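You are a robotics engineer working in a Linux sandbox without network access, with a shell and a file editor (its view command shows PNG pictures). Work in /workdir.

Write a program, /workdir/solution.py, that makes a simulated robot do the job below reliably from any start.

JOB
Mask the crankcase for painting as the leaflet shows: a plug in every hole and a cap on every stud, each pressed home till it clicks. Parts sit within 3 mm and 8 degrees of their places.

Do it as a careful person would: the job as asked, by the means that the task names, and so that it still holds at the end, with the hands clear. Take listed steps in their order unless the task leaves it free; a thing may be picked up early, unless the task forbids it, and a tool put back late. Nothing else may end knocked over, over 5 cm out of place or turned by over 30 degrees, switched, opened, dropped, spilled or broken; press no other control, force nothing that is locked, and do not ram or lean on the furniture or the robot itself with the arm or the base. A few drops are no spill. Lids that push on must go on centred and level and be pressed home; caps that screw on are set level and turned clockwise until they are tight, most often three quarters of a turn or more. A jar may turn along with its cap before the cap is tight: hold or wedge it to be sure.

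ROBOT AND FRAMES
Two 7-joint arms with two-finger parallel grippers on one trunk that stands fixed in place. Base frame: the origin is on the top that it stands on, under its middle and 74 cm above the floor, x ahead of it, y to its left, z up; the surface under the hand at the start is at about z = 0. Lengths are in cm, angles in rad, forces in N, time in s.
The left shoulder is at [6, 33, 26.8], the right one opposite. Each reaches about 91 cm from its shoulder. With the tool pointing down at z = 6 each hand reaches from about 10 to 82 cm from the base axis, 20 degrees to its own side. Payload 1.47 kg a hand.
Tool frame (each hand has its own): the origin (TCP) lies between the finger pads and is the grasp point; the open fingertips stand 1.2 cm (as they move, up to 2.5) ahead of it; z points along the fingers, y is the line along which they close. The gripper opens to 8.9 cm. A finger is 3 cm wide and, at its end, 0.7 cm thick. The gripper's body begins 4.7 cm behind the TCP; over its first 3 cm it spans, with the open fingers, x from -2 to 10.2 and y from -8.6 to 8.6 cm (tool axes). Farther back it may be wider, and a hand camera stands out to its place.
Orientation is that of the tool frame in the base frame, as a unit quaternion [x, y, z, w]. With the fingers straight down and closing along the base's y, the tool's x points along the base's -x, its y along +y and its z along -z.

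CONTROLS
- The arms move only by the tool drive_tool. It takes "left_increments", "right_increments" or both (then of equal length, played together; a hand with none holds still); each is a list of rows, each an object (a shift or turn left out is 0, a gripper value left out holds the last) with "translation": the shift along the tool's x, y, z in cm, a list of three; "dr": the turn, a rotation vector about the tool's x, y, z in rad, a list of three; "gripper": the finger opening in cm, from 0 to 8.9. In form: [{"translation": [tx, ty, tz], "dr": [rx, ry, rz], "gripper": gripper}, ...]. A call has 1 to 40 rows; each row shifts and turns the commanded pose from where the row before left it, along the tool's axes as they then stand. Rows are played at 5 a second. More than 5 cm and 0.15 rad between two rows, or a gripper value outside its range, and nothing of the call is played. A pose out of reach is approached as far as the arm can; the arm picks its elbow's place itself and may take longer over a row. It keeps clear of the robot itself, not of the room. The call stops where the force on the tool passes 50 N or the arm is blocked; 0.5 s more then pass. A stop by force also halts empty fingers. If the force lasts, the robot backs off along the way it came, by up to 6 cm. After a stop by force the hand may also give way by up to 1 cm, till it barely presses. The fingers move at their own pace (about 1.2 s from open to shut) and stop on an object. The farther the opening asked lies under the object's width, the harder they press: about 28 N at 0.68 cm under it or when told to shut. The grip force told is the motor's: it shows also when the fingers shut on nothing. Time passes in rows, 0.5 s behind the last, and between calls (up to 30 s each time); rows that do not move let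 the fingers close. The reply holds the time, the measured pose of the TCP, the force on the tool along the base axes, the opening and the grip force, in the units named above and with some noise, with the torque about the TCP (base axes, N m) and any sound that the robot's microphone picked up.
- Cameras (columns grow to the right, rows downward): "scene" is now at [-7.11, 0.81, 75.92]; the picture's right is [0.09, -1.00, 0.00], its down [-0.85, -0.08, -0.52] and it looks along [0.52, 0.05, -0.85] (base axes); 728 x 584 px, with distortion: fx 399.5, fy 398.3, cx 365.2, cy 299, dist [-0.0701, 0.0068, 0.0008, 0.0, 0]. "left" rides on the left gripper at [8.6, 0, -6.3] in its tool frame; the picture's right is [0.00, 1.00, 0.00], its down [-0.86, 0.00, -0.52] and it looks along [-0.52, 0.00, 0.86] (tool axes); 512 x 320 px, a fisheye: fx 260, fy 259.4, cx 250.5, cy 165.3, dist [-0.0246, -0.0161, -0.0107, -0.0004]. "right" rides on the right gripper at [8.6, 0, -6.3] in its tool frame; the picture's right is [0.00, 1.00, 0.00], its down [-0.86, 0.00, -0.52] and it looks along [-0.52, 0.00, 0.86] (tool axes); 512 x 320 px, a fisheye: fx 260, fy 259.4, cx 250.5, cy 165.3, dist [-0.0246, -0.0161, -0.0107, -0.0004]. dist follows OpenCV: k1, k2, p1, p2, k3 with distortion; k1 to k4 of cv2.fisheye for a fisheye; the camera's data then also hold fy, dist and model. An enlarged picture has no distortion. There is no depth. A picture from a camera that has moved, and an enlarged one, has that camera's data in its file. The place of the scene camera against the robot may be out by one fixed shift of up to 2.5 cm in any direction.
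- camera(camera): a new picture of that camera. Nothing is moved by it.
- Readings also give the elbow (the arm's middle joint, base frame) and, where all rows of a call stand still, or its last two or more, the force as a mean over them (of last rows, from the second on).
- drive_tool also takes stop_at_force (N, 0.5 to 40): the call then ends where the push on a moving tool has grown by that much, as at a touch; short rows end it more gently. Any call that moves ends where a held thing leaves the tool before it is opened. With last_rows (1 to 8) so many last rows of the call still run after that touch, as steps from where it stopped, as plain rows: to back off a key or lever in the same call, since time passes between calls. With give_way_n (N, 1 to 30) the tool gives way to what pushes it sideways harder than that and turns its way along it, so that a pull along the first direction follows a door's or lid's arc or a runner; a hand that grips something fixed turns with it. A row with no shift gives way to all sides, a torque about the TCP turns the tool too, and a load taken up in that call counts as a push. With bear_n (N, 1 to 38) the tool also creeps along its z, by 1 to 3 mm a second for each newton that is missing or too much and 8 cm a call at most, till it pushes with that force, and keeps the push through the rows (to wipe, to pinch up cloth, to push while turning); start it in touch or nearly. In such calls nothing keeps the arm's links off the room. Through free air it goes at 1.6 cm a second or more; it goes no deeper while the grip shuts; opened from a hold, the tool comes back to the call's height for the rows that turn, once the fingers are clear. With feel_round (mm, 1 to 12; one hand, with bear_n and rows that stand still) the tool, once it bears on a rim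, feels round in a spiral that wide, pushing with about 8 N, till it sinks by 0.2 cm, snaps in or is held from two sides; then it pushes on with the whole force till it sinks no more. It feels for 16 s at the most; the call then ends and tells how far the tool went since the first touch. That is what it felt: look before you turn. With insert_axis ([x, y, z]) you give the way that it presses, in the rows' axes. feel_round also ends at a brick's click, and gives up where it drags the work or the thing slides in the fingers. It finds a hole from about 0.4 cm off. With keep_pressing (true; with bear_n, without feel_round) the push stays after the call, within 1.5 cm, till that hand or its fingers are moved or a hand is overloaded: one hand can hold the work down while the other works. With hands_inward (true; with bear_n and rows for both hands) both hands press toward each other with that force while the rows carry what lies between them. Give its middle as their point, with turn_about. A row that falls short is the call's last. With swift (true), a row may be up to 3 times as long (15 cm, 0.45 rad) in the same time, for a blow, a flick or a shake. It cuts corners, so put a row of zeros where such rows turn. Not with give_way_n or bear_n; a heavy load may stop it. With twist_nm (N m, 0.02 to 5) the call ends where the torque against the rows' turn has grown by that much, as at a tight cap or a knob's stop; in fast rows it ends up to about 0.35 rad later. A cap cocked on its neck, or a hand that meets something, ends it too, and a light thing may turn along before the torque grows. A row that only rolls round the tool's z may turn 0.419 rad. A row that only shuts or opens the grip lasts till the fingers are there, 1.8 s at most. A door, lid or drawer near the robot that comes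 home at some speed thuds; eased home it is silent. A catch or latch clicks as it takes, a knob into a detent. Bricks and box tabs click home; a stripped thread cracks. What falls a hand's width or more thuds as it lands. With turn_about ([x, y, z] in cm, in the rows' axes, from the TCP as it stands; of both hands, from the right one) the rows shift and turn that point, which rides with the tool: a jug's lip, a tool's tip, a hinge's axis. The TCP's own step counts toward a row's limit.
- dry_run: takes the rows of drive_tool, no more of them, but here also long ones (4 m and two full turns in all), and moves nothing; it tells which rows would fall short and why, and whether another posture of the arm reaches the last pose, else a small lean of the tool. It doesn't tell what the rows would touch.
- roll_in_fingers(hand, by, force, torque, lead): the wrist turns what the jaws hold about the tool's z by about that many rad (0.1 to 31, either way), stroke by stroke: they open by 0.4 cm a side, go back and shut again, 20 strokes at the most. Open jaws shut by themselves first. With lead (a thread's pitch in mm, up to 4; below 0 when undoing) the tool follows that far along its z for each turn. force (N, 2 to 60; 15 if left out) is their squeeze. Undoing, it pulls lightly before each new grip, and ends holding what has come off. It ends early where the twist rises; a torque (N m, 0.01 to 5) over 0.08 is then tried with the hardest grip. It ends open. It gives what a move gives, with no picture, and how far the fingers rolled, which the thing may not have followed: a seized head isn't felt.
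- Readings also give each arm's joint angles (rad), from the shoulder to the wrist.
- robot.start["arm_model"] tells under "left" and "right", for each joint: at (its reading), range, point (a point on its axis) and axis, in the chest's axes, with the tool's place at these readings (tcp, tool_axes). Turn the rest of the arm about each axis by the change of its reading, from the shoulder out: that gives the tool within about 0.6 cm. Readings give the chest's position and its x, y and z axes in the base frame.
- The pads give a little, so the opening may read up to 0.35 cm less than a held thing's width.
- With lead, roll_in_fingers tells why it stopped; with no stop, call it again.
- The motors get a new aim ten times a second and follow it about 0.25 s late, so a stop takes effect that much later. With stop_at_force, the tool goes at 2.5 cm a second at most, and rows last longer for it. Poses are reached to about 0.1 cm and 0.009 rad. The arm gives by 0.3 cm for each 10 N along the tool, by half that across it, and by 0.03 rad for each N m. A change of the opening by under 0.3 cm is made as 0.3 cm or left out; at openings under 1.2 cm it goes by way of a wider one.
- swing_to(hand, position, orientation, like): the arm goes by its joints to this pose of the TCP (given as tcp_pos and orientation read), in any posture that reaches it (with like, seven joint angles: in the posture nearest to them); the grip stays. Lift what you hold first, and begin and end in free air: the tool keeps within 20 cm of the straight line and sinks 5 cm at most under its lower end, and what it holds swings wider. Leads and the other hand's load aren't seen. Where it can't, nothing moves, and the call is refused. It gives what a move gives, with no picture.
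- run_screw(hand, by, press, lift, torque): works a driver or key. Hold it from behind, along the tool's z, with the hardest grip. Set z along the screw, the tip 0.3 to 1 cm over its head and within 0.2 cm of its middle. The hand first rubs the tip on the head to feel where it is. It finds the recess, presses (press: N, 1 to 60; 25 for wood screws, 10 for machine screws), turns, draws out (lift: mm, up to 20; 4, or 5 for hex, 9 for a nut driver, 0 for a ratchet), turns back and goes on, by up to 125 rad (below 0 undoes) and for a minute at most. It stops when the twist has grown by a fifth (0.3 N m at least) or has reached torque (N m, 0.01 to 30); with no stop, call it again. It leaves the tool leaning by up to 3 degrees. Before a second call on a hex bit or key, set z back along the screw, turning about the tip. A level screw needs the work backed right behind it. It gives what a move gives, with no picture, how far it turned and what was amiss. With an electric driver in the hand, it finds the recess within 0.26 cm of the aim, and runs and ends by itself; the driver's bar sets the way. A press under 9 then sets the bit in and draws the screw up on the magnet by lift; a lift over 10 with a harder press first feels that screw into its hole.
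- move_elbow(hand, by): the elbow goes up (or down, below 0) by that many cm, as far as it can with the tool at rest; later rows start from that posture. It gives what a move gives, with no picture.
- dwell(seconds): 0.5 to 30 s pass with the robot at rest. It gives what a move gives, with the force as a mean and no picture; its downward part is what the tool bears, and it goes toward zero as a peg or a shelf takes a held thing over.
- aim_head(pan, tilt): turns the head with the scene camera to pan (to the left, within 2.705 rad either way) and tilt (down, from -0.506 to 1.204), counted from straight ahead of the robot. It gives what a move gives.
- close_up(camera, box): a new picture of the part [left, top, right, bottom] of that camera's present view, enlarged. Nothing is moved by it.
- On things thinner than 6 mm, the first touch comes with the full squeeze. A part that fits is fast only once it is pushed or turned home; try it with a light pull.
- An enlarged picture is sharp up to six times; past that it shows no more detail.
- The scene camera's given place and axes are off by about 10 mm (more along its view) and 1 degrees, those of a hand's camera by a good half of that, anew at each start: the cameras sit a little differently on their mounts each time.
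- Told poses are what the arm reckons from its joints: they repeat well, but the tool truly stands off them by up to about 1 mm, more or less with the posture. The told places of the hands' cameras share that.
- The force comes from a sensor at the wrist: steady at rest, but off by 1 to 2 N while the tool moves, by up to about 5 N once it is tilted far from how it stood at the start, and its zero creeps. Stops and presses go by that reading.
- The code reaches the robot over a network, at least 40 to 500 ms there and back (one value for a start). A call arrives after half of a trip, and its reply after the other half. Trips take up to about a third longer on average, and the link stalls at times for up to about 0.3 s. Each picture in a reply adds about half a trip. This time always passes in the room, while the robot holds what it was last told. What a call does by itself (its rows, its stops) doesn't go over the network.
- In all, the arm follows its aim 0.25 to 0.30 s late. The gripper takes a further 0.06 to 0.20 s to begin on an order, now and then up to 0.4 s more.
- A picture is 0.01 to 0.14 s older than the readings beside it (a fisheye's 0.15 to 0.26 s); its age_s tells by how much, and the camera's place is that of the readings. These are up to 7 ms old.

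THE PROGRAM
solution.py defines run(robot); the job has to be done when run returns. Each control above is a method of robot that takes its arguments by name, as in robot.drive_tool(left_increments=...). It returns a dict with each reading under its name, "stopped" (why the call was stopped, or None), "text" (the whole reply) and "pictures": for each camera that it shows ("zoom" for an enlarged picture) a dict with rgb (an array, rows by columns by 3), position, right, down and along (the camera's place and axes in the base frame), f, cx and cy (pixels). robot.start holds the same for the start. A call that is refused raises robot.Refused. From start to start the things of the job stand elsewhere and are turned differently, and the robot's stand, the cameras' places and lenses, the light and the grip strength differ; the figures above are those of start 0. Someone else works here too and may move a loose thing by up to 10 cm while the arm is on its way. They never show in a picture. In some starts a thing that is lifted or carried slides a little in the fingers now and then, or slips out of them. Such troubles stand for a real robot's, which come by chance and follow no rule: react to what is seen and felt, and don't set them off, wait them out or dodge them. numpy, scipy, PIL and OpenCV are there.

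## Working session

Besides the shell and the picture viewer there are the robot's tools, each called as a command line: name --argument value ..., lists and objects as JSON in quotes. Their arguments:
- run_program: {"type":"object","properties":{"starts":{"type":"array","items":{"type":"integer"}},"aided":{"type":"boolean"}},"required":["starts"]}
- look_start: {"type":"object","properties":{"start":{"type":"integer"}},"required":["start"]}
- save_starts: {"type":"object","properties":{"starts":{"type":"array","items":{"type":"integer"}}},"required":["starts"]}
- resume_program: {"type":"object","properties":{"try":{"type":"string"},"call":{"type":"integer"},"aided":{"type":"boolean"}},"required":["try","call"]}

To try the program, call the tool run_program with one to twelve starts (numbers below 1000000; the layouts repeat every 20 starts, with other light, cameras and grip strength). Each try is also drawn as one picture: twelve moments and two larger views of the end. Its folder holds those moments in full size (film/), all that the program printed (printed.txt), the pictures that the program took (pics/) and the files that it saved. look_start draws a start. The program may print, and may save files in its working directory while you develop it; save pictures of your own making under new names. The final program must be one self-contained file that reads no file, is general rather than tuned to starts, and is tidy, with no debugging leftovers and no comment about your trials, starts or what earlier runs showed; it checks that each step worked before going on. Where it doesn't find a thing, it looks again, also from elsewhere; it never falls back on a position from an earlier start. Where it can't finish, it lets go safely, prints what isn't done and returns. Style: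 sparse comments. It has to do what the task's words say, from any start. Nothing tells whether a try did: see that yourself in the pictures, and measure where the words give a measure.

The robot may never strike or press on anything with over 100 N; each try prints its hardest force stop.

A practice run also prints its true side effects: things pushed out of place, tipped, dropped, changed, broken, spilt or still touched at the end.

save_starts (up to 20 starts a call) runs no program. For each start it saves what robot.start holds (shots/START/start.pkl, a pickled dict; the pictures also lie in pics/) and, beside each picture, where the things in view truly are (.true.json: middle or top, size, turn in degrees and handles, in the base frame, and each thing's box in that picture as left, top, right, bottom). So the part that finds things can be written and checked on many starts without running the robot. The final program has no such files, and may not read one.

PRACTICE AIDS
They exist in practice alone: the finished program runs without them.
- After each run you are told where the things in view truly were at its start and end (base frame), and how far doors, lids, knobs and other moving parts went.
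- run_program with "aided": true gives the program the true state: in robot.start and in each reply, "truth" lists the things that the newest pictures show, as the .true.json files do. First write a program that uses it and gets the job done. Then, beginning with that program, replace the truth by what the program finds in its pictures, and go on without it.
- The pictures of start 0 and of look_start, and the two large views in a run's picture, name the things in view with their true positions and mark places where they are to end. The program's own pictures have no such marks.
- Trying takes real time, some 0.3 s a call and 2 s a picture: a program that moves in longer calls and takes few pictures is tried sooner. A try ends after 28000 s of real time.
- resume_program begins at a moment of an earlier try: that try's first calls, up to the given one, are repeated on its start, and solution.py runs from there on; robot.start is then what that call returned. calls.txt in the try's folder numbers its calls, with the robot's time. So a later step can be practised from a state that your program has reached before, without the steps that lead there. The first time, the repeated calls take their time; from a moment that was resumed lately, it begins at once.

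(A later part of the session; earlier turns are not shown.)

```bash
cd /workdir/src; cat i_job.py x_debug.py
```

```text
class Job(Cell):
    def __init__(self, robot):
        super().__init__(robot)
        self.grasps = {kind: Grasps(kind) for kind in KINDS}
        self.open_seats = {kind: list(kind.seats) for kind in KINDS}
        self.setbacks = []
        self.stages = self.origin = None

    def mask(self):
        for kind in KINDS:
            failures = 0
            while self.open_seats[kind]:
                try:
                    self.fill_one(kind)
                    failures = 0
                except Trouble as trouble:
                    print(f'{kind.name}: {trouble}')
                    failures += 1
                    self.put_back()
                    if failures >= 12:
                        raise

    def fill_one(self, kind):
        """Brings one part of this kind to a seat, by way of a free place on the board if need be."""
        self.survey(kind)
        point = min((p.middle for p in self.loose if p.kind is kind),
                    key=lambda middle: count_near(self.setbacks, middle, 2) + middle[1] / 200)
        hand = self.left if point[1] > (14, 14, 0, 25)[count_near(self.setbacks, point, 2) % 4] else self.right
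        grasps = self.grasps[kind]
        for _ in range(4):
            self.setbacks.append(point)
            part = self.inspect(hand, kind, point)
            seats = np.array([hand.case @ frame((*seat, kind.seat_height), -Z, X) for seat in self.open_seats[kind]])
            plan = self.plan(hand, part, grasps.to_seat, seats, np.zeros(len(seats)))
            if plan:
                self.pick(hand, part, plan[0])
                self.insert(hand, plan[1])
                return self.setbacks.pop()
            plan = self.plan(hand, part, grasps.to_rest, *self.resting_places(hand, part))
            if not plan:
                raise Trouble('there is no way to take it')
            self.pick(hand, part, plan[0])
            point, hand = self.lay_down(hand, plan[1]), self.right
            self.setbacks.pop()
        raise Trouble('it does not lie as it should')

    def plan(self, hand, part, extra, places, place_costs):
        """The best way to take the part and, in the same grasp, to have it at one of the places; or None."""
        grasps, ids = self.grasps[part.kind], np.flatnonzero(np.isfinite(extra))
        self.loose.remove(part)
        solids = self.solids()
        T = frame(part.T[:3, 3], part.T[:3, 2], Z + 0.01 * X)
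        costs = grasps.cost + extra + self.rng.uniform(0, 0.7, len(extra)) * (count_near(self.setbacks, part.middle, 2) > 1)
        puts, plans = {}, []
        for pick in options(hand, grasps.G[ids], grasps.width[ids], costs[ids], T[None], np.zeros(1), solids):
            n = ids[[pick.grasp]]
            if pick.grasp not in puts and len(puts) < (3 if plans else 8):
                puts[pick.grasp] = options(hand, grasps.G[n], grasps.width[n], -extra[n], places, place_costs, solids, 0)
            plans += [(pick, put) for put in puts.get(pick.grasp, [])]
        self.loose.append(part)
        return min(plans, key=lambda p: p[0].cost + p[1].cost + 0.15 * np.abs(p[0].q - p[1].q).sum(), default=None)

    def resting_places(self, hand, part):
        """Poses on the free board from which the right hand can take the part well, and their costs."""
        if self.stages is None:
            spots = apply(self.board, grid(*(np.arange(5 - h, h - 4, 4.5) for h in self.half), [BOARD_TOP]))
            spots = spots[(clearance(self.floors[2:], spots[:, None], np.zeros(1), 6) > 4) & (spots[:, 1] < 12)]
            rows = grid(range(len(spots)), np.arange(12) * np.pi / 6)
            tools = np.array([frame(spots[int(n)] + 1.7 * Z, -Z, heading(a)) @ pose(turn=Y * 0.92) for n, a in rows])
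            q, index = self.right.postures(tools)
            gaps = self.right.room(q, BODY_BALLS, self.floors + self.bounds + COLUMN)
            costs = np.full(len(rows), np.inf)
            np.minimum.at(costs, index[gaps > 1.2], (self.right.strain(q, 0) + 0.6 * (3 - gaps))[gaps > 1.2])
            self.stages = spots[rows[:, 0].astype(int)], rows[:, 1], tools, costs
        spots, angles, tools, costs = self.stages
        kind = part.kind
        things = [s for p in self.loose + self.seated if p is not part for s in p.solids()]
        gaps = np.minimum(clearance(things + self.floors[2:], spots[:, None] + Z, np.zeros(1), 6) - kind.radius - 1.5,
                          clearance(things, apply(tools, BODY_BALLS[:, :3]), BODY_BALLS[:, 3]))
        costs = (costs + 0.5 * np.maximum(3 - gaps, 0) + 0.015 * np.linalg.norm(spots - part.middle, axis=1)
                 + 0.2 * np.maximum(np.linalg.norm((spots - hand.points[0])[:, :2], axis=1) - 55, 0)
                 + count_near(self.setbacks, spots, 3))
        best = [i for i in np.argsort(costs) if gaps[i] > 1.2 and np.isfinite(costs[i])][:24]
        if not best:
            raise Trouble('the board has no free place')
        return (np.array([kind.resting(spots[i], tilt, heading(angles[i])) for i in best for tilt, _ in kind.rests]),
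                np.array([costs[i] + extra for i in best for _, extra in kind.rests]))

    def pick(self, hand, part, way):
        kind = part.kind
        hand.grip(way.opening)
        hand.travel(way.q)
        seen = fit_part(kind, part.T, [hand.look(part.middle, 4 + kind.radius)], (1, 1, 0, 0, 0, 1))
        if seen.error > 0.05 or np.linalg.norm(seen.middle - part.middle) > 0.6:
            raise Trouble('it has been moved')
        change = seen.T @ inverse(part.T) if 0.3 < part.tilt < np.pi - 0.3 else pose(seen.middle - part.middle)
        tool = way.tool = change @ way.tool
        if not hand.line(backed_off(tool, 2), stop_at_force=8):
            hand.line(tool, slow=0.6, stop_at_force=5)
        if np.linalg.norm(hand.pose[:3, 3] - tool[:3, 3]) < 0.3:
            hand.grip(0)
        if not -0.5 < hand.width - way.width < 0.2:
            self.release(hand, way.opening)
            raise Trouble('the fingers did not get it')
        G = inverse(hand.pose) @ tool @ way.G
        G[1, 3] = way.G[1, 3]
        hand.hold(Part(kind, G))
        self.loose.remove(part)
        self.origin = way
        self.carry(hand, hand.line, raised(backed_off(tool, 2), 2.5))

    @staticmethod
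    def carry(hand, move, goal):
        width = hand.width
        try:
            stopped = move(goal)
        finally:
            if hand.width < 0.4:
                hand.hold(None)
        if stopped or abs(hand.width - width) > 0.45:
            raise Trouble('it slipped in the fingers')

    def lay_down(self, hand, way):
        """Sets the held part down; gives where it is."""
        self.carry(hand, hand.travel, way.q)
        if not hand.line(backed_off(way.tool, 1), stop_at_force=4):
            hand.line(raised(way.tool, -0.15), slow=1.2, stop_at_force=3)
        part = Part(hand.held.kind, hand.pose @ hand.held.T)
        self.release(hand, way.opening)
        self.loose.append(part)
        return part.middle

    @staticmethod
    def release(hand, opening):
        hand.hold(None)
        hand.grip(opening)
        hand.aim = hand.pose
        hand.line(backed_off(hand.aim, 2))
        hand.line(raised(hand.aim, 2.5))

    def insert(self, hand, way):
        kind = hand.held.kind
        self.carry(hand, hand.travel, way.q)
        home = way.tool @ way.G
        tool = home @ inverse(hand.held.T)
        entry = (STUD_TOP if kind is CAP else BOSS_TOP) - kind.seat_height + kind.length
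        snaps = self.snaps

        def entered():
            return self.snaps > snaps or hand.pose[2, 3] - tool[2, 3] < entry - 0.4

        if not hand.line(raised(tool, entry + 0.4), stop_at_force=6):
            hand.line(raised(tool, -0.2), slow=entry + 0.6, stop_at_force=6)
        if not entered():
            hand.drive([{}] * 4, bear_n=10, feel_round=4, insert_axis=(-hand.pose[2, :3]).tolist())
        if not entered() or hand.width < 0.4:
            self.carry(hand, hand.line, raised(tool, 4.5))
            raise Trouble('it does not find its seat')
        clicked = self.snaps > snaps or self.push(hand, 26)
        self.release(hand, way.opening)
        part = Part(kind, home, 0)
        self.loose.append(part)
        if not clicked and not self.press(hand, part):
            raise Trouble('it does not click home')
        self.loose.remove(part)
        self.seated.append(part)
        self.open_seats[kind].pop(way.place)

    def push(self, hand, most):
        """Pushes down step by step; tells whether the part clicked home before the force was reached."""
        snaps, rest, top = self.snaps, min(hand.reading('ft_force')[2], 2), hand.pose[2, 3]
        for step in [0.5] + [0.25] * 10:
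            hand.line(raised(hand.aim, -step), step=0.25)
            if self.snaps > snaps or hand.reading('ft_force')[2] - rest > most or hand.pose[2, 3] < top - 0.9:
                break
        return self.snaps > snaps

    def press(self, hand, part):
        """Presses on the part's top with the shut fingertips; tells whether it is home."""
        hand.grip(0)
        poses = [frame(part.T[:3, 3] + Z * (fingertip(0) + 3), -Z, heading(yaw)) for yaw in np.arange(12) * np.pi / 6]
        above = poses[hand.reach(poses)]
        snaps = self.snaps
        hand.line(above)
        touched = hand.line(raised(above, -3.3), slow=1, stop_at_force=5)
        home = self.snaps > snaps or touched and self.push(hand, 38)
        home = home or hand.reading('ft_force')[2] > 34 and abs(above[2, 3] - 3 - hand.pose[2, 3]) < 0.25
        hand.line(above)
        hand.grip(3)
        return home

    def put_back(self):
        """Returns a part that is still held to where it was taken."""
        for hand in self.hands:
            try:
                if hand.held:
                    self.lay_down(hand, self.origin)
            except Trouble:
                hand.line(raised(hand.pose, -15), stop_at_force=3)
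                self.release(hand, self.origin.opening)
            if hand.width < 1.8:
                hand.grip(3)


def run(robot):
    job = Job(robot)
    try:
        job.set_up()
        job.mask()
    except Trouble as trouble:
        print(f'Stopped: {trouble}')
    for hand in job.hands:
        job.park(hand)


# ---- development only
import time, pickle, os, traceback
np.set_printoptions(precision=2, suppress=True, linewidth=250)
LOG = open('log.txt', 'w', buffering=1); T0 = time.time(); CALLS = [0]; TRUTH = [[]]; VIEWS = []
def log(*a): print(f'[{CALLS[0]} {time.time()-T0:.0f}]', *a, file=LOG)
def pdesc(p):
    if p is None: return 'None'
    a = p.T[:3, 2]
    s = f'{p.kind.name} {p.middle} tilt {np.degrees(p.tilt):.0f} az {np.degrees(np.arctan2(a[1], a[0])):.0f} e {p.error if p.error is None else round(p.error,3)}'
    ts = [t for t in TRUTH[0] if t['name'] == p.kind.name]
    if ts:
        t = min(ts, key=lambda t: np.linalg.norm(t['centre'] - p.middle))
        s += f' | dtrue {p.middle - t["centre"]} tilt {t.get("tilt")}'
    return s
def odesc(o):
    a = o.G[:3, 2]
    return f'cost {o.cost:.2f} ang {np.degrees(np.arctan2(a[0], a[2])):.0f} G {o.G[:3,3]} w {o.width:.1f}/{o.opening:.1f} tool {o.tool[:3,3]} z {o.tool[:3,2]} q {o.q}'
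class Proxy:
    def __init__(s, r): s.r = r; s.start = r.start; s.Refused = r.Refused
    def __getattr__(s, n):
        f = getattr(s.r, n)
        def g(**k):
            CALLS[0] += 1
            try: r = f(**k)
            except s.Refused as e: log('REFUSED', n, e); raise
            t = r.get('truth')
            if t and n == 'close_up': TRUTH[0] = t if isinstance(t, list) else t['things']
            heard = [l for l in r['text'].split('\n') if l and not l.startswith(('stopped in', 'left j', 'right j', 'left_', 'right_', 'chest', 'head', 'clock', 'truth', 'zoom', 'picture'))] if n in ('drive_tool', 'swing_to', 'dwell') else []
            if n == 'drive_tool':
                h = 'left' if 'left_increments' in k else 'right'
                log('  drive', h[0], len(k[h + '_increments']), {a: b for a, b in k.items() if 'incr' not in a and a != 'insert_axis'}, np.array(r[h + '_tcp_pos']), 'F', np.array(r[h + '_ft_force']), 'w', r[h + '_grip_width'], r[h + '_grasp_force'], (r['stopped'] or '')[:75], heard or '')
            elif r.get('stopped') or heard: log('  ', n, r['stopped'], heard)
            return r
        return g
def wrap(cls, name, pre=None, post=None):
    f = getattr(cls, name)
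    def g(s, *a, **k):
        t = time.process_time()
        if pre: pre(s, *a)
        try: r = f(s, *a, **k)
        except Trouble as e: log(name, 'TROUBLE', e); raise
        if post: post(s, r, time.process_time() - t, *a)
        return r
    setattr(cls, name, g)
def save(job, *a):
    d = {k: v for k, v in job.__dict__.items() if k in ('case', 'board', 'half', 'leaflet', 'mount', 'lens', 'stages', 'setbacks', 'blanks')}
    d['hands'] = [(h.mount, h.case) for h in job.hands]
    d['parts'] = [[(KINDS.index(p.kind), p.T, p.error) for p in ps] for ps in (job.loose, job.seated)]
    d['open'] = [job.open_seats[k] for k in KINDS]
    d['solids'] = [[(s.T, s.z0, s.z1, [c.cell_contents for c in s.plan.__closure__ or ()], s.plan.__qualname__) for s in ss] for ss in (job.floors, job.bounds)]
    pickle.dump(d, open(f'state_{CALLS[0]}.pkl', 'wb')); log('==== fill', a[0].name, 'clock', job.state['clock'])
def load(job, f):
    d = pickle.load(open(f, 'rb'))
    for h, (m, c) in zip(job.hands, d.pop('hands')): h.mount, h.case = m, c
    job.loose, job.seated = [[Part(KINDS[k], T, e) for k, T, e in ps] for ps in d.pop('parts')]
    job.open_seats = dict(zip(KINDS, d.pop('open')))
    fl, bo = [[box(T, c[1], c[0]) for T, z0, z1, c, n in ss if n.startswith('box') and not (z1 == CASE_FLOOR + 0.35)] for ss in d.pop('solids')]
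    job.__dict__.update(d); job.floors = fl[:2] + case_solids(job.case) + fl[2:]; job.bounds = bo
wrap(Job, 'fill_one', save)
wrap(Cell, 'calibrate_hand', None, lambda s, r, t, h: log('calibrated', h.side, h.case[:3, 3], rotvec(h.case) * 100, h.mount[:3, 3], f'{t:.1f}s'))
wrap(Cell, 'set_up', None, lambda s, r, t: log('set up', s.board[:2, 3], s.half, s.mount[:3, 3], s.floors[-1].T[:3, 3], f'{t:.1f}s'))
wrap(Cell, 'survey', None, lambda s, r, t, k: log('survey', f'{t:.1f}s', ' '.join(f'{p.kind.name[:2]}({p.middle[0]:.1f},{p.middle[1]:.1f})' for p in s.loose)))
wrap(Cell, 'inspect', None, lambda s, r, t, h, k, p: log('inspect', h.side, p, f'{t:.1f}s', pdesc(r), *['\n      ' + pdesc(x) for x in s.loose if x.error is not None and x is not r]))
wrap(Job, 'plan', None, lambda s, r, t, *a: log('plan', f'{t:.1f}s', *(['\n      ' + odesc(o) for o in r] if r else ['none'])))
_carry = Job.carry
def carry(hand, move, goal):
    _carry(hand, move, goal)
    if TRUTH[0] and np.ndim(goal) == 1:
        T = hand.pose @ hand.held.T
        close_up(hand.robot, hand.side, hand.lens, hand.pose @ hand.seat, hand.mount, apply(T, hand.held.kind.middle), 6)
        log('HELD', pdesc(Part(hand.held.kind, T)))
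Job.carry = staticmethod(carry)
_rw = right_way_round
def right_way_round(cap, view):
    r = _rw(cap, view); mouth = end_on(cap, view.T[:3, 3]) > 0
    circle = np.array([heading(a) for a in np.arange(24) * np.pi / 12])
    i, o = (np.median(sample(view.grey, view.project(apply(cap.T, r * circle + Z * CAP.length * mouth)))) for r in (0.2, 0.57))
    log(f'MOUTH end_on {end_on(cap, view.T[:3, 3]):.2f} ratio {i/o:.2f} flipped {r is not cap}'); return r
wrap(Hand, 'travel', None, lambda s, r, t, *q: log('  travel', s.side[0], s.pose[:3, 3], f'{t:.1f}s'))
_fit = fit_part
def fit_part(kind, T, views, *a, **k):
    r = _fit(kind, T, views, *a, **k)
    if len(views) == 1: log('  single fit', pdesc(r), 'moved', r.middle - apply(T, kind.middle))
    return r
_run = run
def run(robot):
    try:
        if os.path.exists('/workdir/resume.txt'):
            f = open('/workdir/resume.txt').read().strip()
            CALLS[0] = int(f.split('_')[-1][:-4]) - 2
            Job.set_up = lambda s: load(s, f)
        if os.path.exists('/workdir/hook.py'): exec(open('/workdir/hook.py').read(), globals())
        _run(Proxy(robot))
    except Exception: log(traceback.format_exc()); raise
    log('END')
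```

```bash
cd /workdir/runs; ls 016_start2 | head -30; grep -n "TROUBLE\|==== fill" 016_start2/log.txt | head -60; cat 016_start2/printed.txt | tail -30
```

```text
calls.txt
film
film.png
log.txt
pics
printed.txt
solution.py
state_134.pkl
state_194.pkl
state_210.pkl
state_275.pkl
state_339.pkl
state_404.pkl
state_441.pkl
state_480.pkl
state_495.pkl
state_510.pkl
state_525.pkl
state_540.pkl
state_554.pkl
state_569.pkl
state_583.pkl
state_598.pkl
state_613.pkl
state_627.pkl
state_642.pkl
state_76.pkl
23:[76 59] ==== fill small plug clock 98.7
70:[134 110] ==== fill small plug clock 185.4
118:[194 166] ==== fill small plug clock 272.9
126:[210 175] fill_one TROUBLE there is no way to take it
127:[210 175] ==== fill small plug clock 289.8
175:[275 229] ==== fill small plug clock 382.4
224:[339 282] ==== fill small plug clock 473.5
275:[404 329] ==== fill small plug clock 569.5
302:[441 359] ==== fill small plug clock 624.6
329:[480 389] ==== fill small plug clock 676.8
337:[495 399] fill_one TROUBLE there is no way to take it
338:[495 399] ==== fill small plug clock 693.0
346:[510 409] fill_one TROUBLE there is no way to take it
347:[510 409] ==== fill small plug clock 709.9
355:[525 419] fill_one TROUBLE there is no way to take it
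356:[525 419] ==== fill small plug clock 726.2
364:[540 428] fill_one TROUBLE there is no way to take it
365:[540 428] ==== fill small plug clock 744.3
373:[554 440] fill_one TROUBLE there is no way to take it
374:[554 440] ==== fill small plug clock 761.4
382:[569 450] fill_one TROUBLE there is no way to take it
383:[569 450] ==== fill small plug clock 779.9
391:[583 460] fill_one TROUBLE there is no way to take it
392:[583 460] ==== fill small plug clock 797.4
400:[598 469] fill_one TROUBLE there is no way to take it
401:[598 469] ==== fill small plug clock 816.3
409:[613 479] fill_one TROUBLE there is no way to take it
410:[613 479] ==== fill small plug clock 833.5
418:[627 489] fill_one TROUBLE there is no way to take it
419:[627 489] ==== fill small plug clock 848.5
427:[642 499] fill_one TROUBLE there is no way to take it
428:[642 499] ==== fill small plug clock 866.8
436:[657 510] fill_one TROUBLE there is no way to take it
small plug: there is no way to take it
small plug: there is no way to take it
small plug: there is no way to take it
small plug: there is no way to take it
small plug: there is no way to take it
small plug: there is no way to take it
small plug: there is no way to take it
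small plug: there is no way to take it
small plug: there is no way to take it
small plug: there is no way to take it
small plug: there is no way to take it
small plug: there is no way to take it
small plug: there is no way to take it
Stopped: there is no way to take it
```

```bash
cd /workdir/runs; grep -n "TROUBLE\|==== fill" 016_start12/log.txt | head -60; cat 016_start12/printed.txt | tail -30
```

```text
23:[76 64] ==== fill small plug clock 124.2
49:[106 94] ==== fill small plug clock 174.0
99:[169 154] ==== fill small plug clock 276.8
112:[186 168] fill_one TROUBLE it has been moved
113:[186 168] ==== fill small plug clock 300.5
162:[254 231] ==== fill small plug clock 422.9
187:[287 262] ==== fill small plug clock 474.7
214:[320 291] ==== fill small plug clock 527.3
222:[335 301] fill_one TROUBLE there is no way to take it
223:[335 301] ==== fill small plug clock 548.5
232:[349 311] fill_one TROUBLE there is no way to take it
233:[349 311] ==== fill small plug clock 569.4
246:[366 322] fill_one TROUBLE it has been moved
247:[366 322] ==== fill small plug clock 592.4
256:[380 334] fill_one TROUBLE there is no way to take it
257:[380 334] ==== fill small plug clock 615.5
266:[394 345] fill_one TROUBLE there is no way to take it
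267:[394 345] ==== fill small plug clock 637.8
315:[461 403] ==== fill small plug clock 752.3
324:[477 415] fill_one TROUBLE there is no way to take it
325:[477 415] ==== fill small plug clock 779.3
334:[491 427] fill_one TROUBLE there is no way to take it
335:[491 427] ==== fill small plug clock 801.4
344:[505 440] fill_one TROUBLE there is no way to take it
345:[505 440] ==== fill small plug clock 823.4
354:[519 452] fill_one TROUBLE there is no way to take it
355:[519 452] ==== fill small plug clock 845.9
363:[533 462] fill_one TROUBLE there is no way to take it
364:[533 462] ==== fill small plug clock 868.0
373:[545 471] fill_one TROUBLE there is no way to take it
374:[545 471] ==== fill small plug clock 883.2
383:[557 480] fill_one TROUBLE there is no way to take it
384:[557 480] ==== fill small plug clock 898.0
393:[571 493] fill_one TROUBLE there is no way to take it
394:[571 493] ==== fill small plug clock 920.0
403:[585 505] fill_one TROUBLE there is no way to take it
404:[585 505] ==== fill small plug clock 942.2
413:[599 515] fill_one TROUBLE there is no way to take it
414:[599 515] ==== fill small plug clock 964.6
423:[613 527] fill_one TROUBLE there is no way to take it
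424:[613 527] ==== fill small plug clock 986.6
433:[625 536] fill_one TROUBLE there is no way to take it
small plug: it has been moved
small plug: there is no way to take it
small plug: there is no way to take it
small plug: it has been moved
small plug: there is no way to take it
small plug: there is no way to take it
small plug: there is no way to take it
small plug: there is no way to take it
small plug: there is no way to take it
small plug: there is no way to take it
small plug: there is no way to take it
small plug: there is no way to take it
small plug: there is no way to take it
small plug: there is no way to take it
small plug: there is no way to take it
small plug: there is no way to take it
small plug: there is no way to take it
small plug: there is no way to take it
Stopped: there is no way to take it
```

```bash
cd /workdir/runs; grep -v "drive\|travel" 016_start2/log.txt | sed -n 1,90p | cut -c1-260
```

```text
[41 35] calibrated right [32.51  3.64  0.  ] [0.   0.   0.17] [-0.21  0.21  1.03] 2.2s
[76 59] calibrated left [32.53  3.56  0.  ] [0.   0.   0.24] [0.51 0.   1.05] 2.7s
[76 59] set up [31.43 -1.96] [16.2  36.08] [-0.82  0.93  2.58] [34.14 20.61  0.  ] 7.7s
[76 59] ==== fill small plug clock 98.7
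[79 60] survey 0.2s st(37.4,-34.5) st(41.9,-24.7) st(34.3,-22.6) st(46.4,-23.0) la(45.6,-35.8) wi(37.9,-40.9) me(37.9,36.2) sm(29.9,31.0) sm(42.4,26.4) la(30.1,-20.5) sm(30.4,27.7) sm(26.1,14.6) sm(45.6,33.9) sm(44.1,10.0) sm(45.5,-4.9) me(26.8,27.2) sm(43.8,4
[87 66] inspect right [45.53 -4.95  2.1 ] 0.9s small plug [45.37 -4.92  1.9 ] tilt 90 az 167 e 0.023 | dtrue [-0.03  0.08  0.  ] tilt 90
[87 66] plan 0.0s none
[87 69] plan 0.4s 
      cost 0.51 ang 90 G [-0.85  0.    1.96] w 1.4/2.6 tool [45.76 -5.    3.86] z [-0. -0. -1.] q [ 0.37  0.27  0.25  2.16 -0.1   0.72 -2.23] 
      cost 2.81 ang 90 G [-0.85  0.    1.96] w 1.4/2.6 tool [ 42.93 -19.19   3.86] z [ 0.  0. -1.] q [ 0.11  0.    0.25  2.51 -0.    0.63  2.45]
[92 72]   single fit small plug [45.41 -4.93  1.9 ] tilt 90 az 167 e 0.007 | dtrue [0.01 0.07 0.  ] tilt 90 moved [ 0.04 -0.01  0.  ]
[100 80] HELD small plug [ 42.76 -19.52   6.42] tilt 90 az -120 e None | dtrue [0.06 0.08 0.02] tilt 90
[111 89] inspect right [ 42.72 -19.52   1.88] 1.1s small plug [ 42.76 -19.59   1.9 ] tilt 90 az -120 e 0.013 | dtrue [0.06 0.01 0.  ] tilt 90 
      stud cap [ 46.56 -23.1    1.95] tilt 90 az 164 e 0.033 | dtrue [ 0.06 -0.    0.05] tilt 90 
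      stud cap [ 41.95 -24.74   1.95] tilt 90 az -108 e 0.028 | dtrue [-4.55 -1.64  0.05] tilt 90
[111 90] plan 0.9s 
      cost 3.48 ang 38 G [-1.41  0.    1.74] w 1.4/2.6 tool [ 43.66 -18.06   4.08] z [-0.4  -0.68 -0.61] q [ 1.16  0.78 -0.7   1.69 -0.01  1.61  2.51] 
      cost 0.57 ang 38 G [-1.41  0.    1.74] w 1.4/2.6 tool [30.75 10.87  6.93] z [-0.59 -0.16 -0.79] q [ 1.06  0.68 -0.25  1.45  0.49  1.62  0.43]
[118 94]   single fit small plug [ 42.68 -19.66   1.9 ] tilt 90 az -120 e 0.005 | dtrue [-0.02 -0.06  0.  ] tilt 90 moved [-0.08 -0.07  0.  ]
[127 103] HELD small plug [28.62 10.29  9.58] tilt 0 az 58 e None | dtrue [ 0.02 -0.01 -0.02] tilt 0
[134 110] ==== fill small plug clock 185.4
[141 114] survey 0.2s st(37.4,-34.5) st(41.9,-24.7) st(34.3,-22.6) st(46.4,-23.0) la(45.6,-35.8) me(37.9,36.2) sm(29.9,31.0) wi(37.9,-40.9) sm(42.4,26.4) la(30.1,-20.5) sm(30.4,27.7) sm(26.1,14.6) sm(45.6,33.9) sm(44.1,10.0) me(26.8,27.2) sm(43.9,4.7)
[150 123] inspect right [43.85  4.74  2.1 ] 0.8s small plug [43.98  9.96  1.9 ] tilt 90 az -153 e 0.015 | dtrue [-0.02  0.06  0.  ] tilt 90
[150 123] plan 0.0s none
[150 124] plan 0.5s 
      cost 0.55 ang 90 G [-0.85  0.    1.96] w 1.4/2.6 tool [44.34 10.13  3.86] z [-0.  0. -1.] q [ 0.63  0.53  0.25  1.76 -0.16  0.86 -2.67] 
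      cost 2.39 ang 90 G [-0.85  0.    1.96] w 1.4/2.6 tool [42.53 12.31  3.86] z [ 0.  0. -1.] q [ 0.68  0.55  0.25  1.74 -0.17  0.88  2.05]
[154 126]   single fit small plug [44.03  9.96  1.9 ] tilt 90 az -153 e 0.008 | dtrue [0.03 0.06 0.  ] tilt 90 moved [0.05 0.   0.  ]
[162 134] HELD small plug [42.66 11.97  6.4 ] tilt 90 az -60 e None | dtrue [-0.04  0.07 -0.  ] tilt 90
[173 144] inspect right [42.7  11.97  1.89] 0.6s small plug [42.8  11.92  1.9 ] tilt 90 az -60 e 0.027 | dtrue [-0.    0.02  0.  ] tilt 90
[173 145] plan 0.8s 
      cost 2.82 ang 38 G [-1.41  0.    1.74] w 1.4/2.6 tool [41.92 13.47  4.08] z [ 0.39 -0.69 -0.61] q [ 1.07  1.09  0.25  0.94 -0.87  1.82  2.4 ] 
      cost 0.57 ang 38 G [-1.41  0.    1.74] w 1.4/2.6 tool [36.35 12.5   6.93] z [ 0.   -0.61 -0.79] q [ 0.98  0.94  0.25  1.   -0.44  1.84 -0.36]
[178 147]   single fit small plug [42.79 11.84  1.9 ] tilt 90 az -60 e 0.007 | dtrue [-0.01 -0.06  0.  ] tilt 90 moved [-0.   -0.08  0.  ]
[185 155] HELD small plug [36.32 10.31  9.61] tilt 0 az 144 e None | dtrue [0.02 0.01 0.01] tilt 1
[194 166] ==== fill small plug clock 272.9
[201 170] survey 0.1s st(37.4,-34.5) st(41.9,-24.7) st(34.3,-22.6) st(46.4,-23.0) la(45.6,-35.8) sm(29.9,31.0) me(37.9,36.2) wi(37.9,-40.9) sm(42.4,26.4) la(30.1,-20.5) sm(30.4,27.7) sm(45.6,33.9) sm(26.1,14.6) sm(48.8,-5.8) me(26.8,27.2)
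[210 175] inspect right [48.77 -5.78  0.9 ] 0.7s small plug [48.88 -5.67  0.7 ] tilt 90 az 73 e 0.028 | dtrue [0.08 0.03 0.  ] tilt 90
[210 175] plan 0.0s none
[210 175] plan 0.0s none
[210 175] fill_one TROUBLE there is no way to take it
[210 175] ==== fill small plug clock 289.8
[216 179] survey 0.2s st(37.4,-34.5) st(41.9,-24.7) st(34.3,-22.6) st(46.5,-23.0) la(45.6,-35.8) me(37.9,36.2) sm(29.9,31.0) wi(37.9,-40.9) sm(42.4,26.4) la(30.1,-20.5) sm(30.4,27.7) sm(45.6,33.9) sm(26.0,14.6) sm(48.8,-5.8) me(26.8,27.2)
[223 183] inspect left [26.05 14.57  2.1 ] 0.6s small plug [26.29 14.62  1.9 ] tilt 90 az 37 e 0.026 | dtrue [-0.01 -0.08  0.  ] tilt 90
[223 183] plan 0.0s none
[223 184] plan 0.6s 
      cost 3.23 ang 105 G [-0.22  0.    2.45] w 1.4/2.2 tool [25.99 14.36  4.21] z [-0.21 -0.15 -0.97] q [ 0.36 -0.36  0.25  2.83  0.47  0.81  0.9 ] 
      cost 2.55 ang 105 G [-0.22  0.    2.45] w 1.4/2.6 tool [42.53 12.31  4.21] z [-0.13  0.22 -0.97] q [ 0.33  0.22  0.25  2.18 -0.21  0.99 -0.34]
[229 188]   single fit small plug [26.26 14.61  1.9 ] tilt 90 az 37 e 0.009 | dtrue [-0.04 -0.09  0.  ] tilt 90 moved [-0.04 -0.01  0.  ]
[237 195] HELD small plug [42.78 11.98  6.35] tilt 90 az -60 e None | dtrue [-0.02 -0.02  0.05] tilt 90
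[254 207] inspect right [42.71 12.01  1.89] 0.6s small plug [42.74 12.03  1.9 ] tilt 90 az -60 e 0.017 | dtrue [0.04 0.03 0.  ] tilt 90
[254 208] plan 0.4s 
      cost 2.94 ang 38 G [-1.41  0.    1.74] w 1.4/2.6 tool [41.87 13.58  4.08] z [ 0.39 -0.69 -0.61] q [ 1.08  1.11  0.25  0.92 -0.87  1.83  2.4 ] 
      cost 0.75 ang 38 G [-1.41  0.    1.74] w 1.4/2.6 tool [25.37  5.73  6.93] z [-0.16 -0.59 -0.79] q [ 0.96  0.56  0.25  1.64 -0.19  1.61 -0.04]
[259 211]   single fit small plug [42.78 11.97  1.9 ] tilt 90 az -60 e 0.006 | dtrue [ 0.08 -0.03  0.  ] tilt 90 moved [ 0.04 -0.07  0.  ]
[267 220] HELD small plug [24.83  3.57  9.64] tilt 0 az -132 e None | dtrue [ 0.03  0.07 -0.06] tilt 1
[275 229] ==== fill small plug clock 382.4
[282 234] survey 0.1s st(37.4,-34.5) st(41.9,-24.7) st(34.3,-22.6) st(46.4,-23.0) la(45.6,-35.8) sm(29.9,31.0) me(37.9,36.2) wi(37.9,-40.9) sm(42.4,26.4) sm(30.4,27.7) la(30.1,-20.5) sm(45.6,33.9) sm(48.8,-5.8) me(26.8,27.2)
[290 239] inspect left [42.38 26.37  2.1 ] 0.6s small plug [42.54 26.48  1.9 ] tilt 90 az 100 e 0.014 | dtrue [ 0.04 -0.02  0.  ] tilt 90
[290 239] plan 0.0s none
[290 239] plan 0.6s 
      cost 0.69 ang 90 G [-1.95  0.    1.96] w 1.4/2.6 tool [42.44 27.17  3.86] z [-0.01 -0.   -1.  ] q [-0.09 -0.07  0.25  2.58  0.03  0.63  1.87] 
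      cost 2.52 ang 90 G [-1.95  0.    1.96] w 1.4/2.6 tool [43.08 11.36  3.86] z [ 0.  0. -1.] q [ 0.28  0.11  0.25  2.38 -0.04  0.66 -0.49]
[294 241]   single fit small plug [42.54 26.46  1.9 ] tilt 90 az 100 e 0.006 | dtrue [ 0.04 -0.04  0.  ] tilt 90 moved [ 0.   -0.02  0.  ]
[301 247] HELD small plug [42.73 11.98  6.4 ] tilt 90 az -60 e None | dtrue [0.03 0.08 0.  ] tilt 90
[317 260] inspect right [42.71 11.95  1.87] 0.7s small plug [42.73 11.97  1.9 ] tilt 90 az -60 e 0.016 | dtrue [-0.07  0.07  0.  ] tilt 90
[317 260] plan 0.6s 
      cost 3.22 ang 38 G [-1.41  0.    1.74] w 1.4/2.6 tool [41.86 13.52  4.08] z [ 0.39 -0.69 -0.61] q [ 1.08  1.1   0.25  0.93 -0.87  1.83  2.4 ] 
      cost 0.79 ang 38 G [-1.41  0.    1.74] w 1.4/2.6 tool [39.65  5.76  6.93] z [ 0.16 -0.59 -0.79] q [ 0.87  0.65  0.25  1.51 -0.57  1.54 -0.55]
[323 264]   single fit small plug [42.8  11.89  1.9 ] tilt 90 az -60 e 0.006 | dtrue [-0.   -0.01  0.  ] tilt 90 moved [ 0.06 -0.09  0.  ]
[330 272] HELD small plug [40.19  3.68  9.58] tilt 0 az 168 e None | dtrue [-0.01  0.08 -0.12] tilt 1
[339 282] ==== fill small plug clock 473.5
[346 285] survey 0.2s st(37.4,-34.5) st(41.9,-24.7) st(34.3,-22.6) st(46.5,-23.0) la(45.6,-35.8) me(37.9,36.2) sm(29.9,31.0) sm(30.4,27.7) la(30.1,-20.5) wi(37.9,-40.9) sm(45.6,33.9) sm(48.8,-5.8) me(26.8,27.2)
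[353 291] inspect left [30.43 27.71  2.1 ] 1.3s small plug [30.64 27.5   1.9 ] tilt 90 az -58 e 0.03 | dtrue [0.04 0.   0.  ] tilt 90 
      small plug [29.93 30.79  1.9 ] tilt 90 az -115 e 0.031 | dtrue [ 0.03 -0.01  0.  ] tilt 90 
      medium plug [26.62 26.97  2.6 ] tilt 0 az 0 e 0.023 | dtrue [ 0.02 -0.03  0.  ] tilt 0
[353 291] plan 0.0s none
[353 292] plan 0.8s 
      cost 2.65 ang 120 G [0.6  0.   2.43] w 1.4/2.6 tool [30.36 27.98  4.3 ] z [-0.27  0.42 -0.87] q [ 0.18 -0.14  0.25  2.63 -0.27  1.1  -0.41] 
      cost 2.59 ang 120 G [0.6  0.   2.43] w 1.4/2.6 tool [42.45 12.45  4.3 ] z [-0.25  0.43 -0.87] q [ 0.4   0.41  0.25  1.94 -0.3   1.32 -0.24]
[358 295]   single fit small plug [30.63 27.54  1.9 ] tilt 90 az -57 e 0.012 | dtrue [0.03 0.04 0.  ] tilt 90 moved [-0.01  0.03  0.  ]
[365 300] HELD small plug [42.74 11.97  6.35] tilt 90 az -60 e None | dtrue [ 0.04 -0.03  0.05] tilt 90
[382 310] inspect right [42.76 11.9   1.89] 0.9s small plug [42.78 11.97  1.9 ] tilt 90 az -60 e 0.022 | dtrue [-0.02  0.07  0.  ] tilt 90 
      small plug [29.93 30.79  1.9 ] tilt 90 az -115 e 0.031 | dtrue [ 0.03 -0.01  0.  ] tilt 90 
      medium plug [26.62 26.97  2.6 ] tilt 0 az 0 e 0.023 | dtrue [ 0.02 -0.03  0.  ] tilt 0
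[382 311] plan 0.5s 
      cost 3.44 ang 45 G [-1.49  0.    1.93] w 1.4/2.6 tool [42.01 13.33  4.31] z [ 0.35 -0.62 -0.71] q [ 1.3   0.97 -0.25  1.12 -0.43  1.55  2.26] 
      cost 0.74 ang 45 G [-1.49  0.    1.93] w 1.4/2.6 tool [ 31.93 -14.97   6.71] z [-0.68  0.18 -0.71] q [ 0.56  0.21 -0.25  2.23  0.44  1.44  0.33]
[389 315]   single fit small plug [42.82 11.93  1.9 ] tilt 90 az -60 e 0.005 | dtrue [0.02 0.03 0.  ] tilt 90 moved [ 0.04 -0.04  0.  ]
[397 321] HELD small plug [ 29.48 -14.38   9.68] tilt 0 az -57 e None | dtrue [-0.02  0.02 -0.02] tilt 2
```

View /workdir/runs/016_start2/film.png

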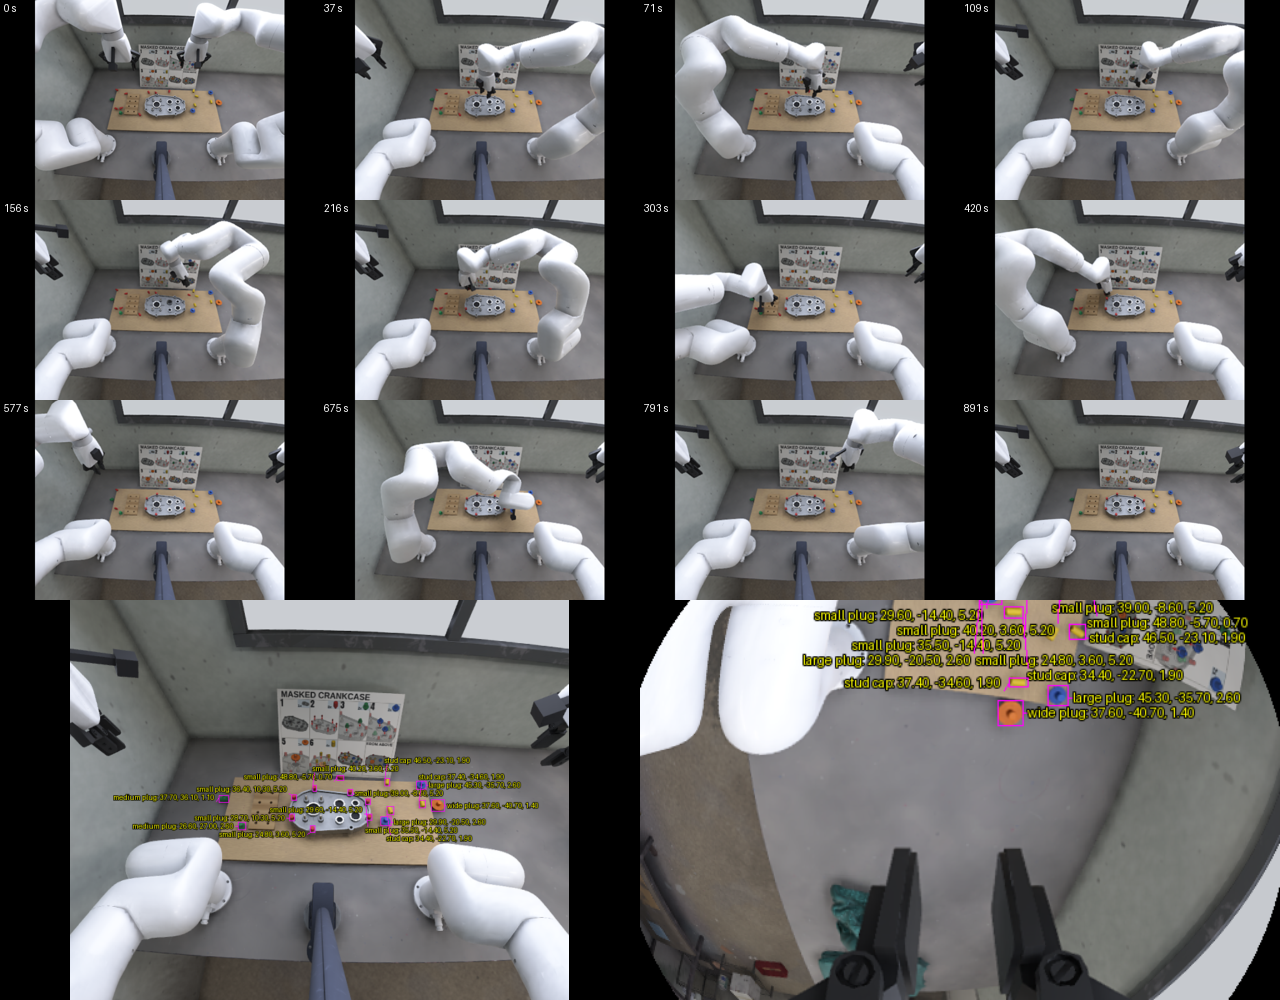

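```bash
cd /workdir/w; cat show.py; ls ../runs/016_start2/pics | sed -n 1,400p | tr '\n' ' ' | cut -c1-1500; grep -v "drive\|travel" ../runs/016_start12/log.txt | sed -n 1,200p | grep -A3 "inspect\|set up" | grep -v "plan\|cost\|--" | cut -c1-200 | head -70
```

```text
import sys,glob,json,numpy as np,cv2
sys.path.insert(0,'/workdir/w')
def files(run):
    d=glob.glob(f'/workdir/runs/{run}*')[0]
    calls=[int(l.split()[0]) for l in open(d+'/calls.txt') if 'close_up' in l]
    fs=sorted(glob.glob(d+'/pics/*zoom.png'),key=lambda f:int(f.split('/')[-1].split('_')[0]))
    return dict(zip(calls[-len(fs):],fs))
def pic(f):
    d=json.load(open(f[:-4]+'.json')); d['rgb']=cv2.imread(f)[...,::-1].copy(); return d
def sheet(ims,cols,size,out='/workdir/w/m.png'):
    ims=[cv2.resize(i,(size,size),interpolation=cv2.INTER_AREA) for i in ims]
    while len(ims)%cols: ims.append(ims[0]*0)
    cv2.imwrite(out,np.vstack([np.hstack(ims[i:i+cols]) for i in range(0,len(ims),cols)]))
if __name__=='__main__':
    run,cols,size,kind=sys.argv[1],int(sys.argv[2]),int(sys.argv[3]),int(sys.argv[4]); F=files(run); ims=[]
    for a in sys.argv[5:]:
        back=a.count('-'); c=int(a.strip('-')); c=[k for k in F if k<=c][-1-back]
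        im=cv2.imread(F[c])
        if kind>=0:
            from final import View,KINDS
            f=View(pic(F[c]),np.eye(4)).field(KINDS[kind]); im[np.abs(f)<.7]=(255,255,0)
        cv2.putText(im,str(c),(5,28),0,1,(255,0,255),2); ims.append(im)
    sheet(ims,cols,size)
000_left.json 000_left.png 000_right.json 000_right.png 000_scene.json 000_scene.png 001_right.json 001_right.png 002_left.json 002_left.png 018_zoom.json 018_zoom.png 024_zoom.json 024_zoom.png 028_zoom.json 028_zoom.png 031_zoom.json 031_zoom.png 036_zoom.json 036_zoom.png 040_zoom.json 040_zoom.png 046_zoom.json 046_zoom.png 051_zoom.json 051_zoom.png 052_zoom.json 052_zoom.png 053_zoom.json 053_zoom.png 054_zoom.json 054_zoom.png 059_zoom.json 059_zoom.png 064_zoom.json 064_zoom.png 072_zoom.json 072_zoom.png 076_zoom.json 076_zoom.png 081_zoom.json 081_zoom.png 085_zoom.json 085_zoom.png 089_zoom.json 089_zoom.png 093_zoom.json 093_zoom.png 094_zoom.json 094_zoom.png 095_zoom.json 095_zoom.png 101_zoom.json 101_zoom.png 105_zoom.json 105_zoom.png 111_zoom.json 111_zoom.png 121_zoom.json 121_zoom.png 130_zoom.json 130_zoom.png 134_zoom.json 134_zoom.png 142_zoom.json 142_zoom.png 153_zoom.json 153_zoom.png 166_zoom.json 166_zoom.png 167_zoom.json 167_zoom.png 168_zoom.json 168_zoom.png 174_zoom.json 174_zoom.png 179_zoom.json 179_zoom.png 183_zoom.json 183_zoom.png 192_zoom.json 192_zoom.png 201_zoom.json 201_zoom.png 204_zoom.json 204_zoom.png 210_zoom.json 210_zoom.png 218_zoom.json 218_zoom.png 233_zoom.json 233_zoom.png 234_zoom.json 234_zoom.png 235_zoom.json 235_zoom.png 240_zoom.json 240_zoom.png 245_zoom.json 245_zoom.png 249_zoom.json 249_zoom.png 250_zoom.json 250_zoom.png 251_zoom.json 251_zoom.png 255_zoom.json 255_zoom.png 259_zoom.json 259_zoom.png 265_zoom.
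[76 64] set up [31.28  2.93] [16.2  36.08] [0.36 0.59 1.35] [34.11 25.5   0.  ] 6.8s
[76 64] ==== fill small plug clock 124.2
[79 66] survey 0.2s st(43.1,-18.7) st(26.2,-24.0) st(45.8,11.3) la(28.4,-35.9) sm(31.8,19.5) sm(46.5,25.8) wi(37.0,-23.5) sm(28.2,30.8) sm(44.0,19.0) la(31.4,-15.8) st(39.0,-34.4) sm(35.9,19.1) sm(43.
[86 72] inspect left [43.96 19.04  2.1 ] 1.2s small plug [43.9  18.82  1.9 ] tilt 90 az -109 e 0.024 | dtrue [-0.1  -0.18  0.  ] tilt 90 
      small plug [43.   22.79  1.9 ] tilt 90 az -93 e 0.021 | dtrue [-0.1  -0.11  0.  ] tilt 90
[120 104] inspect left [35.87 19.03  2.1 ] 1.2s small plug [36.06 18.97  1.9 ] tilt 90 az 5 e 0.014 | dtrue [-0.04 -0.13  0.  ] tilt 90 
      small plug [31.84 19.56  1.9 ] tilt 90 az 88 e 0.014 | dtrue [-0.06 -0.14  0.  ] tilt 90
[149 132] inspect right [ 20.16 -14.72   1.93] 0.7s small plug [ 20.27 -14.7    1.9 ] tilt 90 az -90 e 0.028 | dtrue [-0.03 -0.    0.  ] tilt 90 
      small plug [31.84 19.56  1.9 ] tilt 90 az 88 e 0.014 | dtrue [-0.06 -0.14  0.  ] tilt 90
[182 164] inspect left [31.89 19.5   2.1 ] 0.6s small plug [31.89 19.59  2.  ] tilt 89 az 88 e 0.014 | dtrue [-0.01 -0.11  0.1 ] tilt 90
[199 177] inspect left [43.04 22.98  2.1 ] 0.8s small plug [42.91 22.76  1.9 ] tilt 90 az -93 e 0.041 | dtrue [-0.09 -0.14  0.  ] tilt 90 
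      small plug [46.41 26.02  1.9 ] tilt 90 az 82 e 0.025 | dtrue [ 0.01 -0.18  0.  ] tilt 90
[231 207] inspect right [ 20.11 -14.63   1.86] 0.7s small plug [ 20.27 -14.65   1.9 ] tilt 90 az -91 e 0.018 | dtrue [-0.03 -0.05  0.  ] tilt 90 
      small plug [46.41 26.02  1.9 ] tilt 90 az 82 e 0.025 | dtrue [ 0.01 -0.18  0.  ] tilt 90
[268 241] inspect left [46.38 25.84  2.1 ] 0.6s small plug [46.37 26.03  1.9 ] tilt 90 az 82 e 0.018 | dtrue [-0.03 -0.17  0.  ] tilt 90
[302 273] inspect left [32.11 27.5   3.  ] 0.8s small plug [31.94 27.41  2.58] tilt 1 az 66 e 0.014 | dtrue [-0.06 -0.09 -0.02] tilt 0 
      small plug [28.34 30.79  1.9 ] tilt 90 az -35 e 0.04 | dtrue [-0.06 -0.11  0.  ] tilt 90
[335 301] inspect left [28.3  30.85  2.1 ] 0.7s small plug [28.39 30.75  1.9 ] tilt 90 az -34 e 0.029 | dtrue [-0.01 -0.15  0.  ] tilt 90
[335 301] fill_one TROUBLE there is no way to take it
[349 311] inspect left [30.86 40.19  0.9 ] 1.0s small plug [30.61 40.01  1.25] tilt 180 az -137 e 0.028 | dtrue [ 0.01 -0.09 -0.05] tilt 180 
      medium plug [34.07 35.39  2.6 ] tilt 0 az 0 e 0.02 | dtrue [-0.03 -0.11  0.  ] tilt 0
[361 319] inspect left [31.89 19.52  2.1 ] 1.0s small plug [31.85 19.58  1.9 ] tilt 90 az 88 e 0.027 | dtrue [-0.05 -0.12  0.  ] tilt 90
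[380 334] inspect left [28.3  30.85  2.1 ] 1.7s small plug [28.39 30.76  1.9 ] tilt 90 az -34 e 0.022 | dtrue [-0.01 -0.14  0.  ] tilt 90 
      medium plug [34.07 35.43  2.6 ] tilt 0 az 0 e 0.017 | dtrue [-0.03 -0.07  0.  ] tilt 0
[394 345] inspect left [30.86 40.19  0.9 ] 1.4s small plug [30.6  40.01  1.25] tilt 180 az -86 e 0.028 | dtrue [-0.   -0.09 -0.05] tilt 180 
      medium plug [34.06 35.39  2.6 ] tilt 0 az 0 e 0.02 | dtrue [-0.04 -0.11  0.  ] tilt 0
[406 353] inspect left [31.88 19.5   2.1 ] 1.1s small plug [31.89 19.61  1.9 ] tilt 90 az 88 e 0.017 | dtrue [-0.01 -0.09  0.  ] tilt 90
[438 378] inspect right [ 20.13 -14.64   1.91] 1.1s small plug [ 20.21 -14.77   1.9 ] tilt 90 az -90 e 0.027 | dtrue [ 0.01 -0.07  0.  ] tilt 90
[477 415] inspect left [28.3  30.85  2.1 ] 1.7s small plug [28.38 30.74  1.9 ] tilt 90 az -35 e 0.027 | dtrue [-0.02 -0.16  0.  ] tilt 90 
      medium plug [34.04 35.43  2.6 ] tilt 0 az 0 e 0.013 | dtrue [-0.06 -0.07  0.  ] tilt 0
[491 427] inspect left [30.85 40.18  0.9 ] 1.7s small plug [30.62 40.01  1.37] tilt 178 az -81 e 0.017 | dtrue [ 0.02 -0.09  0.07] tilt 180 
      medium plug [34.06 35.36  2.6 ] tilt 0 az 0 e 0.024 | dtrue [-0.04 -0.14  0.  ] tilt 0
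[505 440] inspect left [28.31 30.85  2.1 ] 1.9s small plug [28.39 30.74  1.9 ] tilt 90 az -34 e 0.025 | dtrue [-0.01 -0.16  0.  ] tilt 90 
      medium plug [34.06 35.43  2.6 ] tilt 0 az 0 e 0.014 | dtrue [-0.04 -0.07  0.  ] tilt 0
[519 452] inspect left [30.86 40.19  0.9 ] 1.8s small plug [30.6  40.    1.25] tilt 180 az -83 e 0.033 | dtrue [ 0.   -0.1  -0.05] tilt 180 
      medium plug [34.08 35.36  2.6 ] tilt 0 az 0 e 0.021 | dtrue [-0.02 -0.14  0.  ] tilt 0
[533 462] inspect left [28.3  30.85  2.1 ] 1.2s small plug [28.39 30.75  1.9 ] tilt 90 az -34 e 0.027 | dtrue [-0.01 -0.15  0.  ] tilt 90
[533 462] fill_one TROUBLE there is no way to take it
[545 470] inspect left [30.85 40.19  0.9 ] 1.4s small plug [30.59 40.01  1.25] tilt 180 az -72 e 0.022 | dtrue [-0.01 -0.09 -0.05] tilt 180 
      medium plug [34.1  35.42  2.6 ] tilt 0 az 0 e 0.015 | dtrue [ 0.   -0.08  0.  ] tilt 0
[557 480] inspect left [28.3  30.85  2.1 ] 1.7s small plug [28.4  30.77  1.9 ] tilt 90 az -34 e 0.023 | dtrue [ 0.   -0.13  0.  ] tilt 90 
      medium plug [34.07 35.44  2.6 ] tilt 0 az 0 e 0.018 | dtrue [-0.03 -0.06  0.  ] tilt 0
[571 493] inspect left [30.86 40.19  0.9 ] 1.6s small plug [30.61 40.    1.37] tilt 178 az -80 e 0.015 | dtrue [ 0.01 -0.1   0.07] tilt 180 
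      medium plug [34.07 35.37  2.6 ] tilt 0 az 0 e 0.02 | dtrue [-0.03 -0.13  0.  ] tilt 0
[585 505] inspect left [28.3  30.85  2.1 ] 1.8s small plug [28.39 30.74  1.9 ] tilt 90 az -34 e 0.023 | dtrue [-0.01 -0.16  0.  ] tilt 90 
      medium plug [34.06 35.42  2.6 ] tilt 0 az 0 e 0.011 | dtrue [-0.04 -0.08  0.  ] tilt 0
[599 515] inspect left [30.86 40.19  0.9 ] 1.4s small plug [30.59 40.01  1.25] tilt 180 az -79 e 0.031 | dtrue [-0.01 -0.09 -0.05] tilt 180 
      medium plug [34.06 35.38  2.6 ] tilt 0 az 0 e 0.021 | dtrue [-0.04 -0.12  0.  ] tilt 0
[613 526] inspect left [28.3  30.85  2.1 ] 1.7s small plug [28.38 30.73  1.9 ] tilt 90 az -34 e 0.024 | dtrue [-0.02 -0.17  0.  ] tilt 90 
      medium plug [34.06 35.41  2.6 ] tilt 0 az 0 e 0.016 | dtrue [-0.04 -0.09  0.  ] tilt 0
```

```bash
cd /workdir/w; python3 show.py 016_start2 2 400 -1 210 210- && cp m.png m1.png; python3 show.py 016_start12 4 400 -1 335 335- 349 349- 186 366 182 182-; python3 -c "
import cv2,numpy as np
a=cv2.imread('m1.png');b=cv2.imread('m.png')
a=np.hstack([a,a*0]);cv2.imwrite('m.png',np.vstack([a,b]))"
```

```text
(no output)
```

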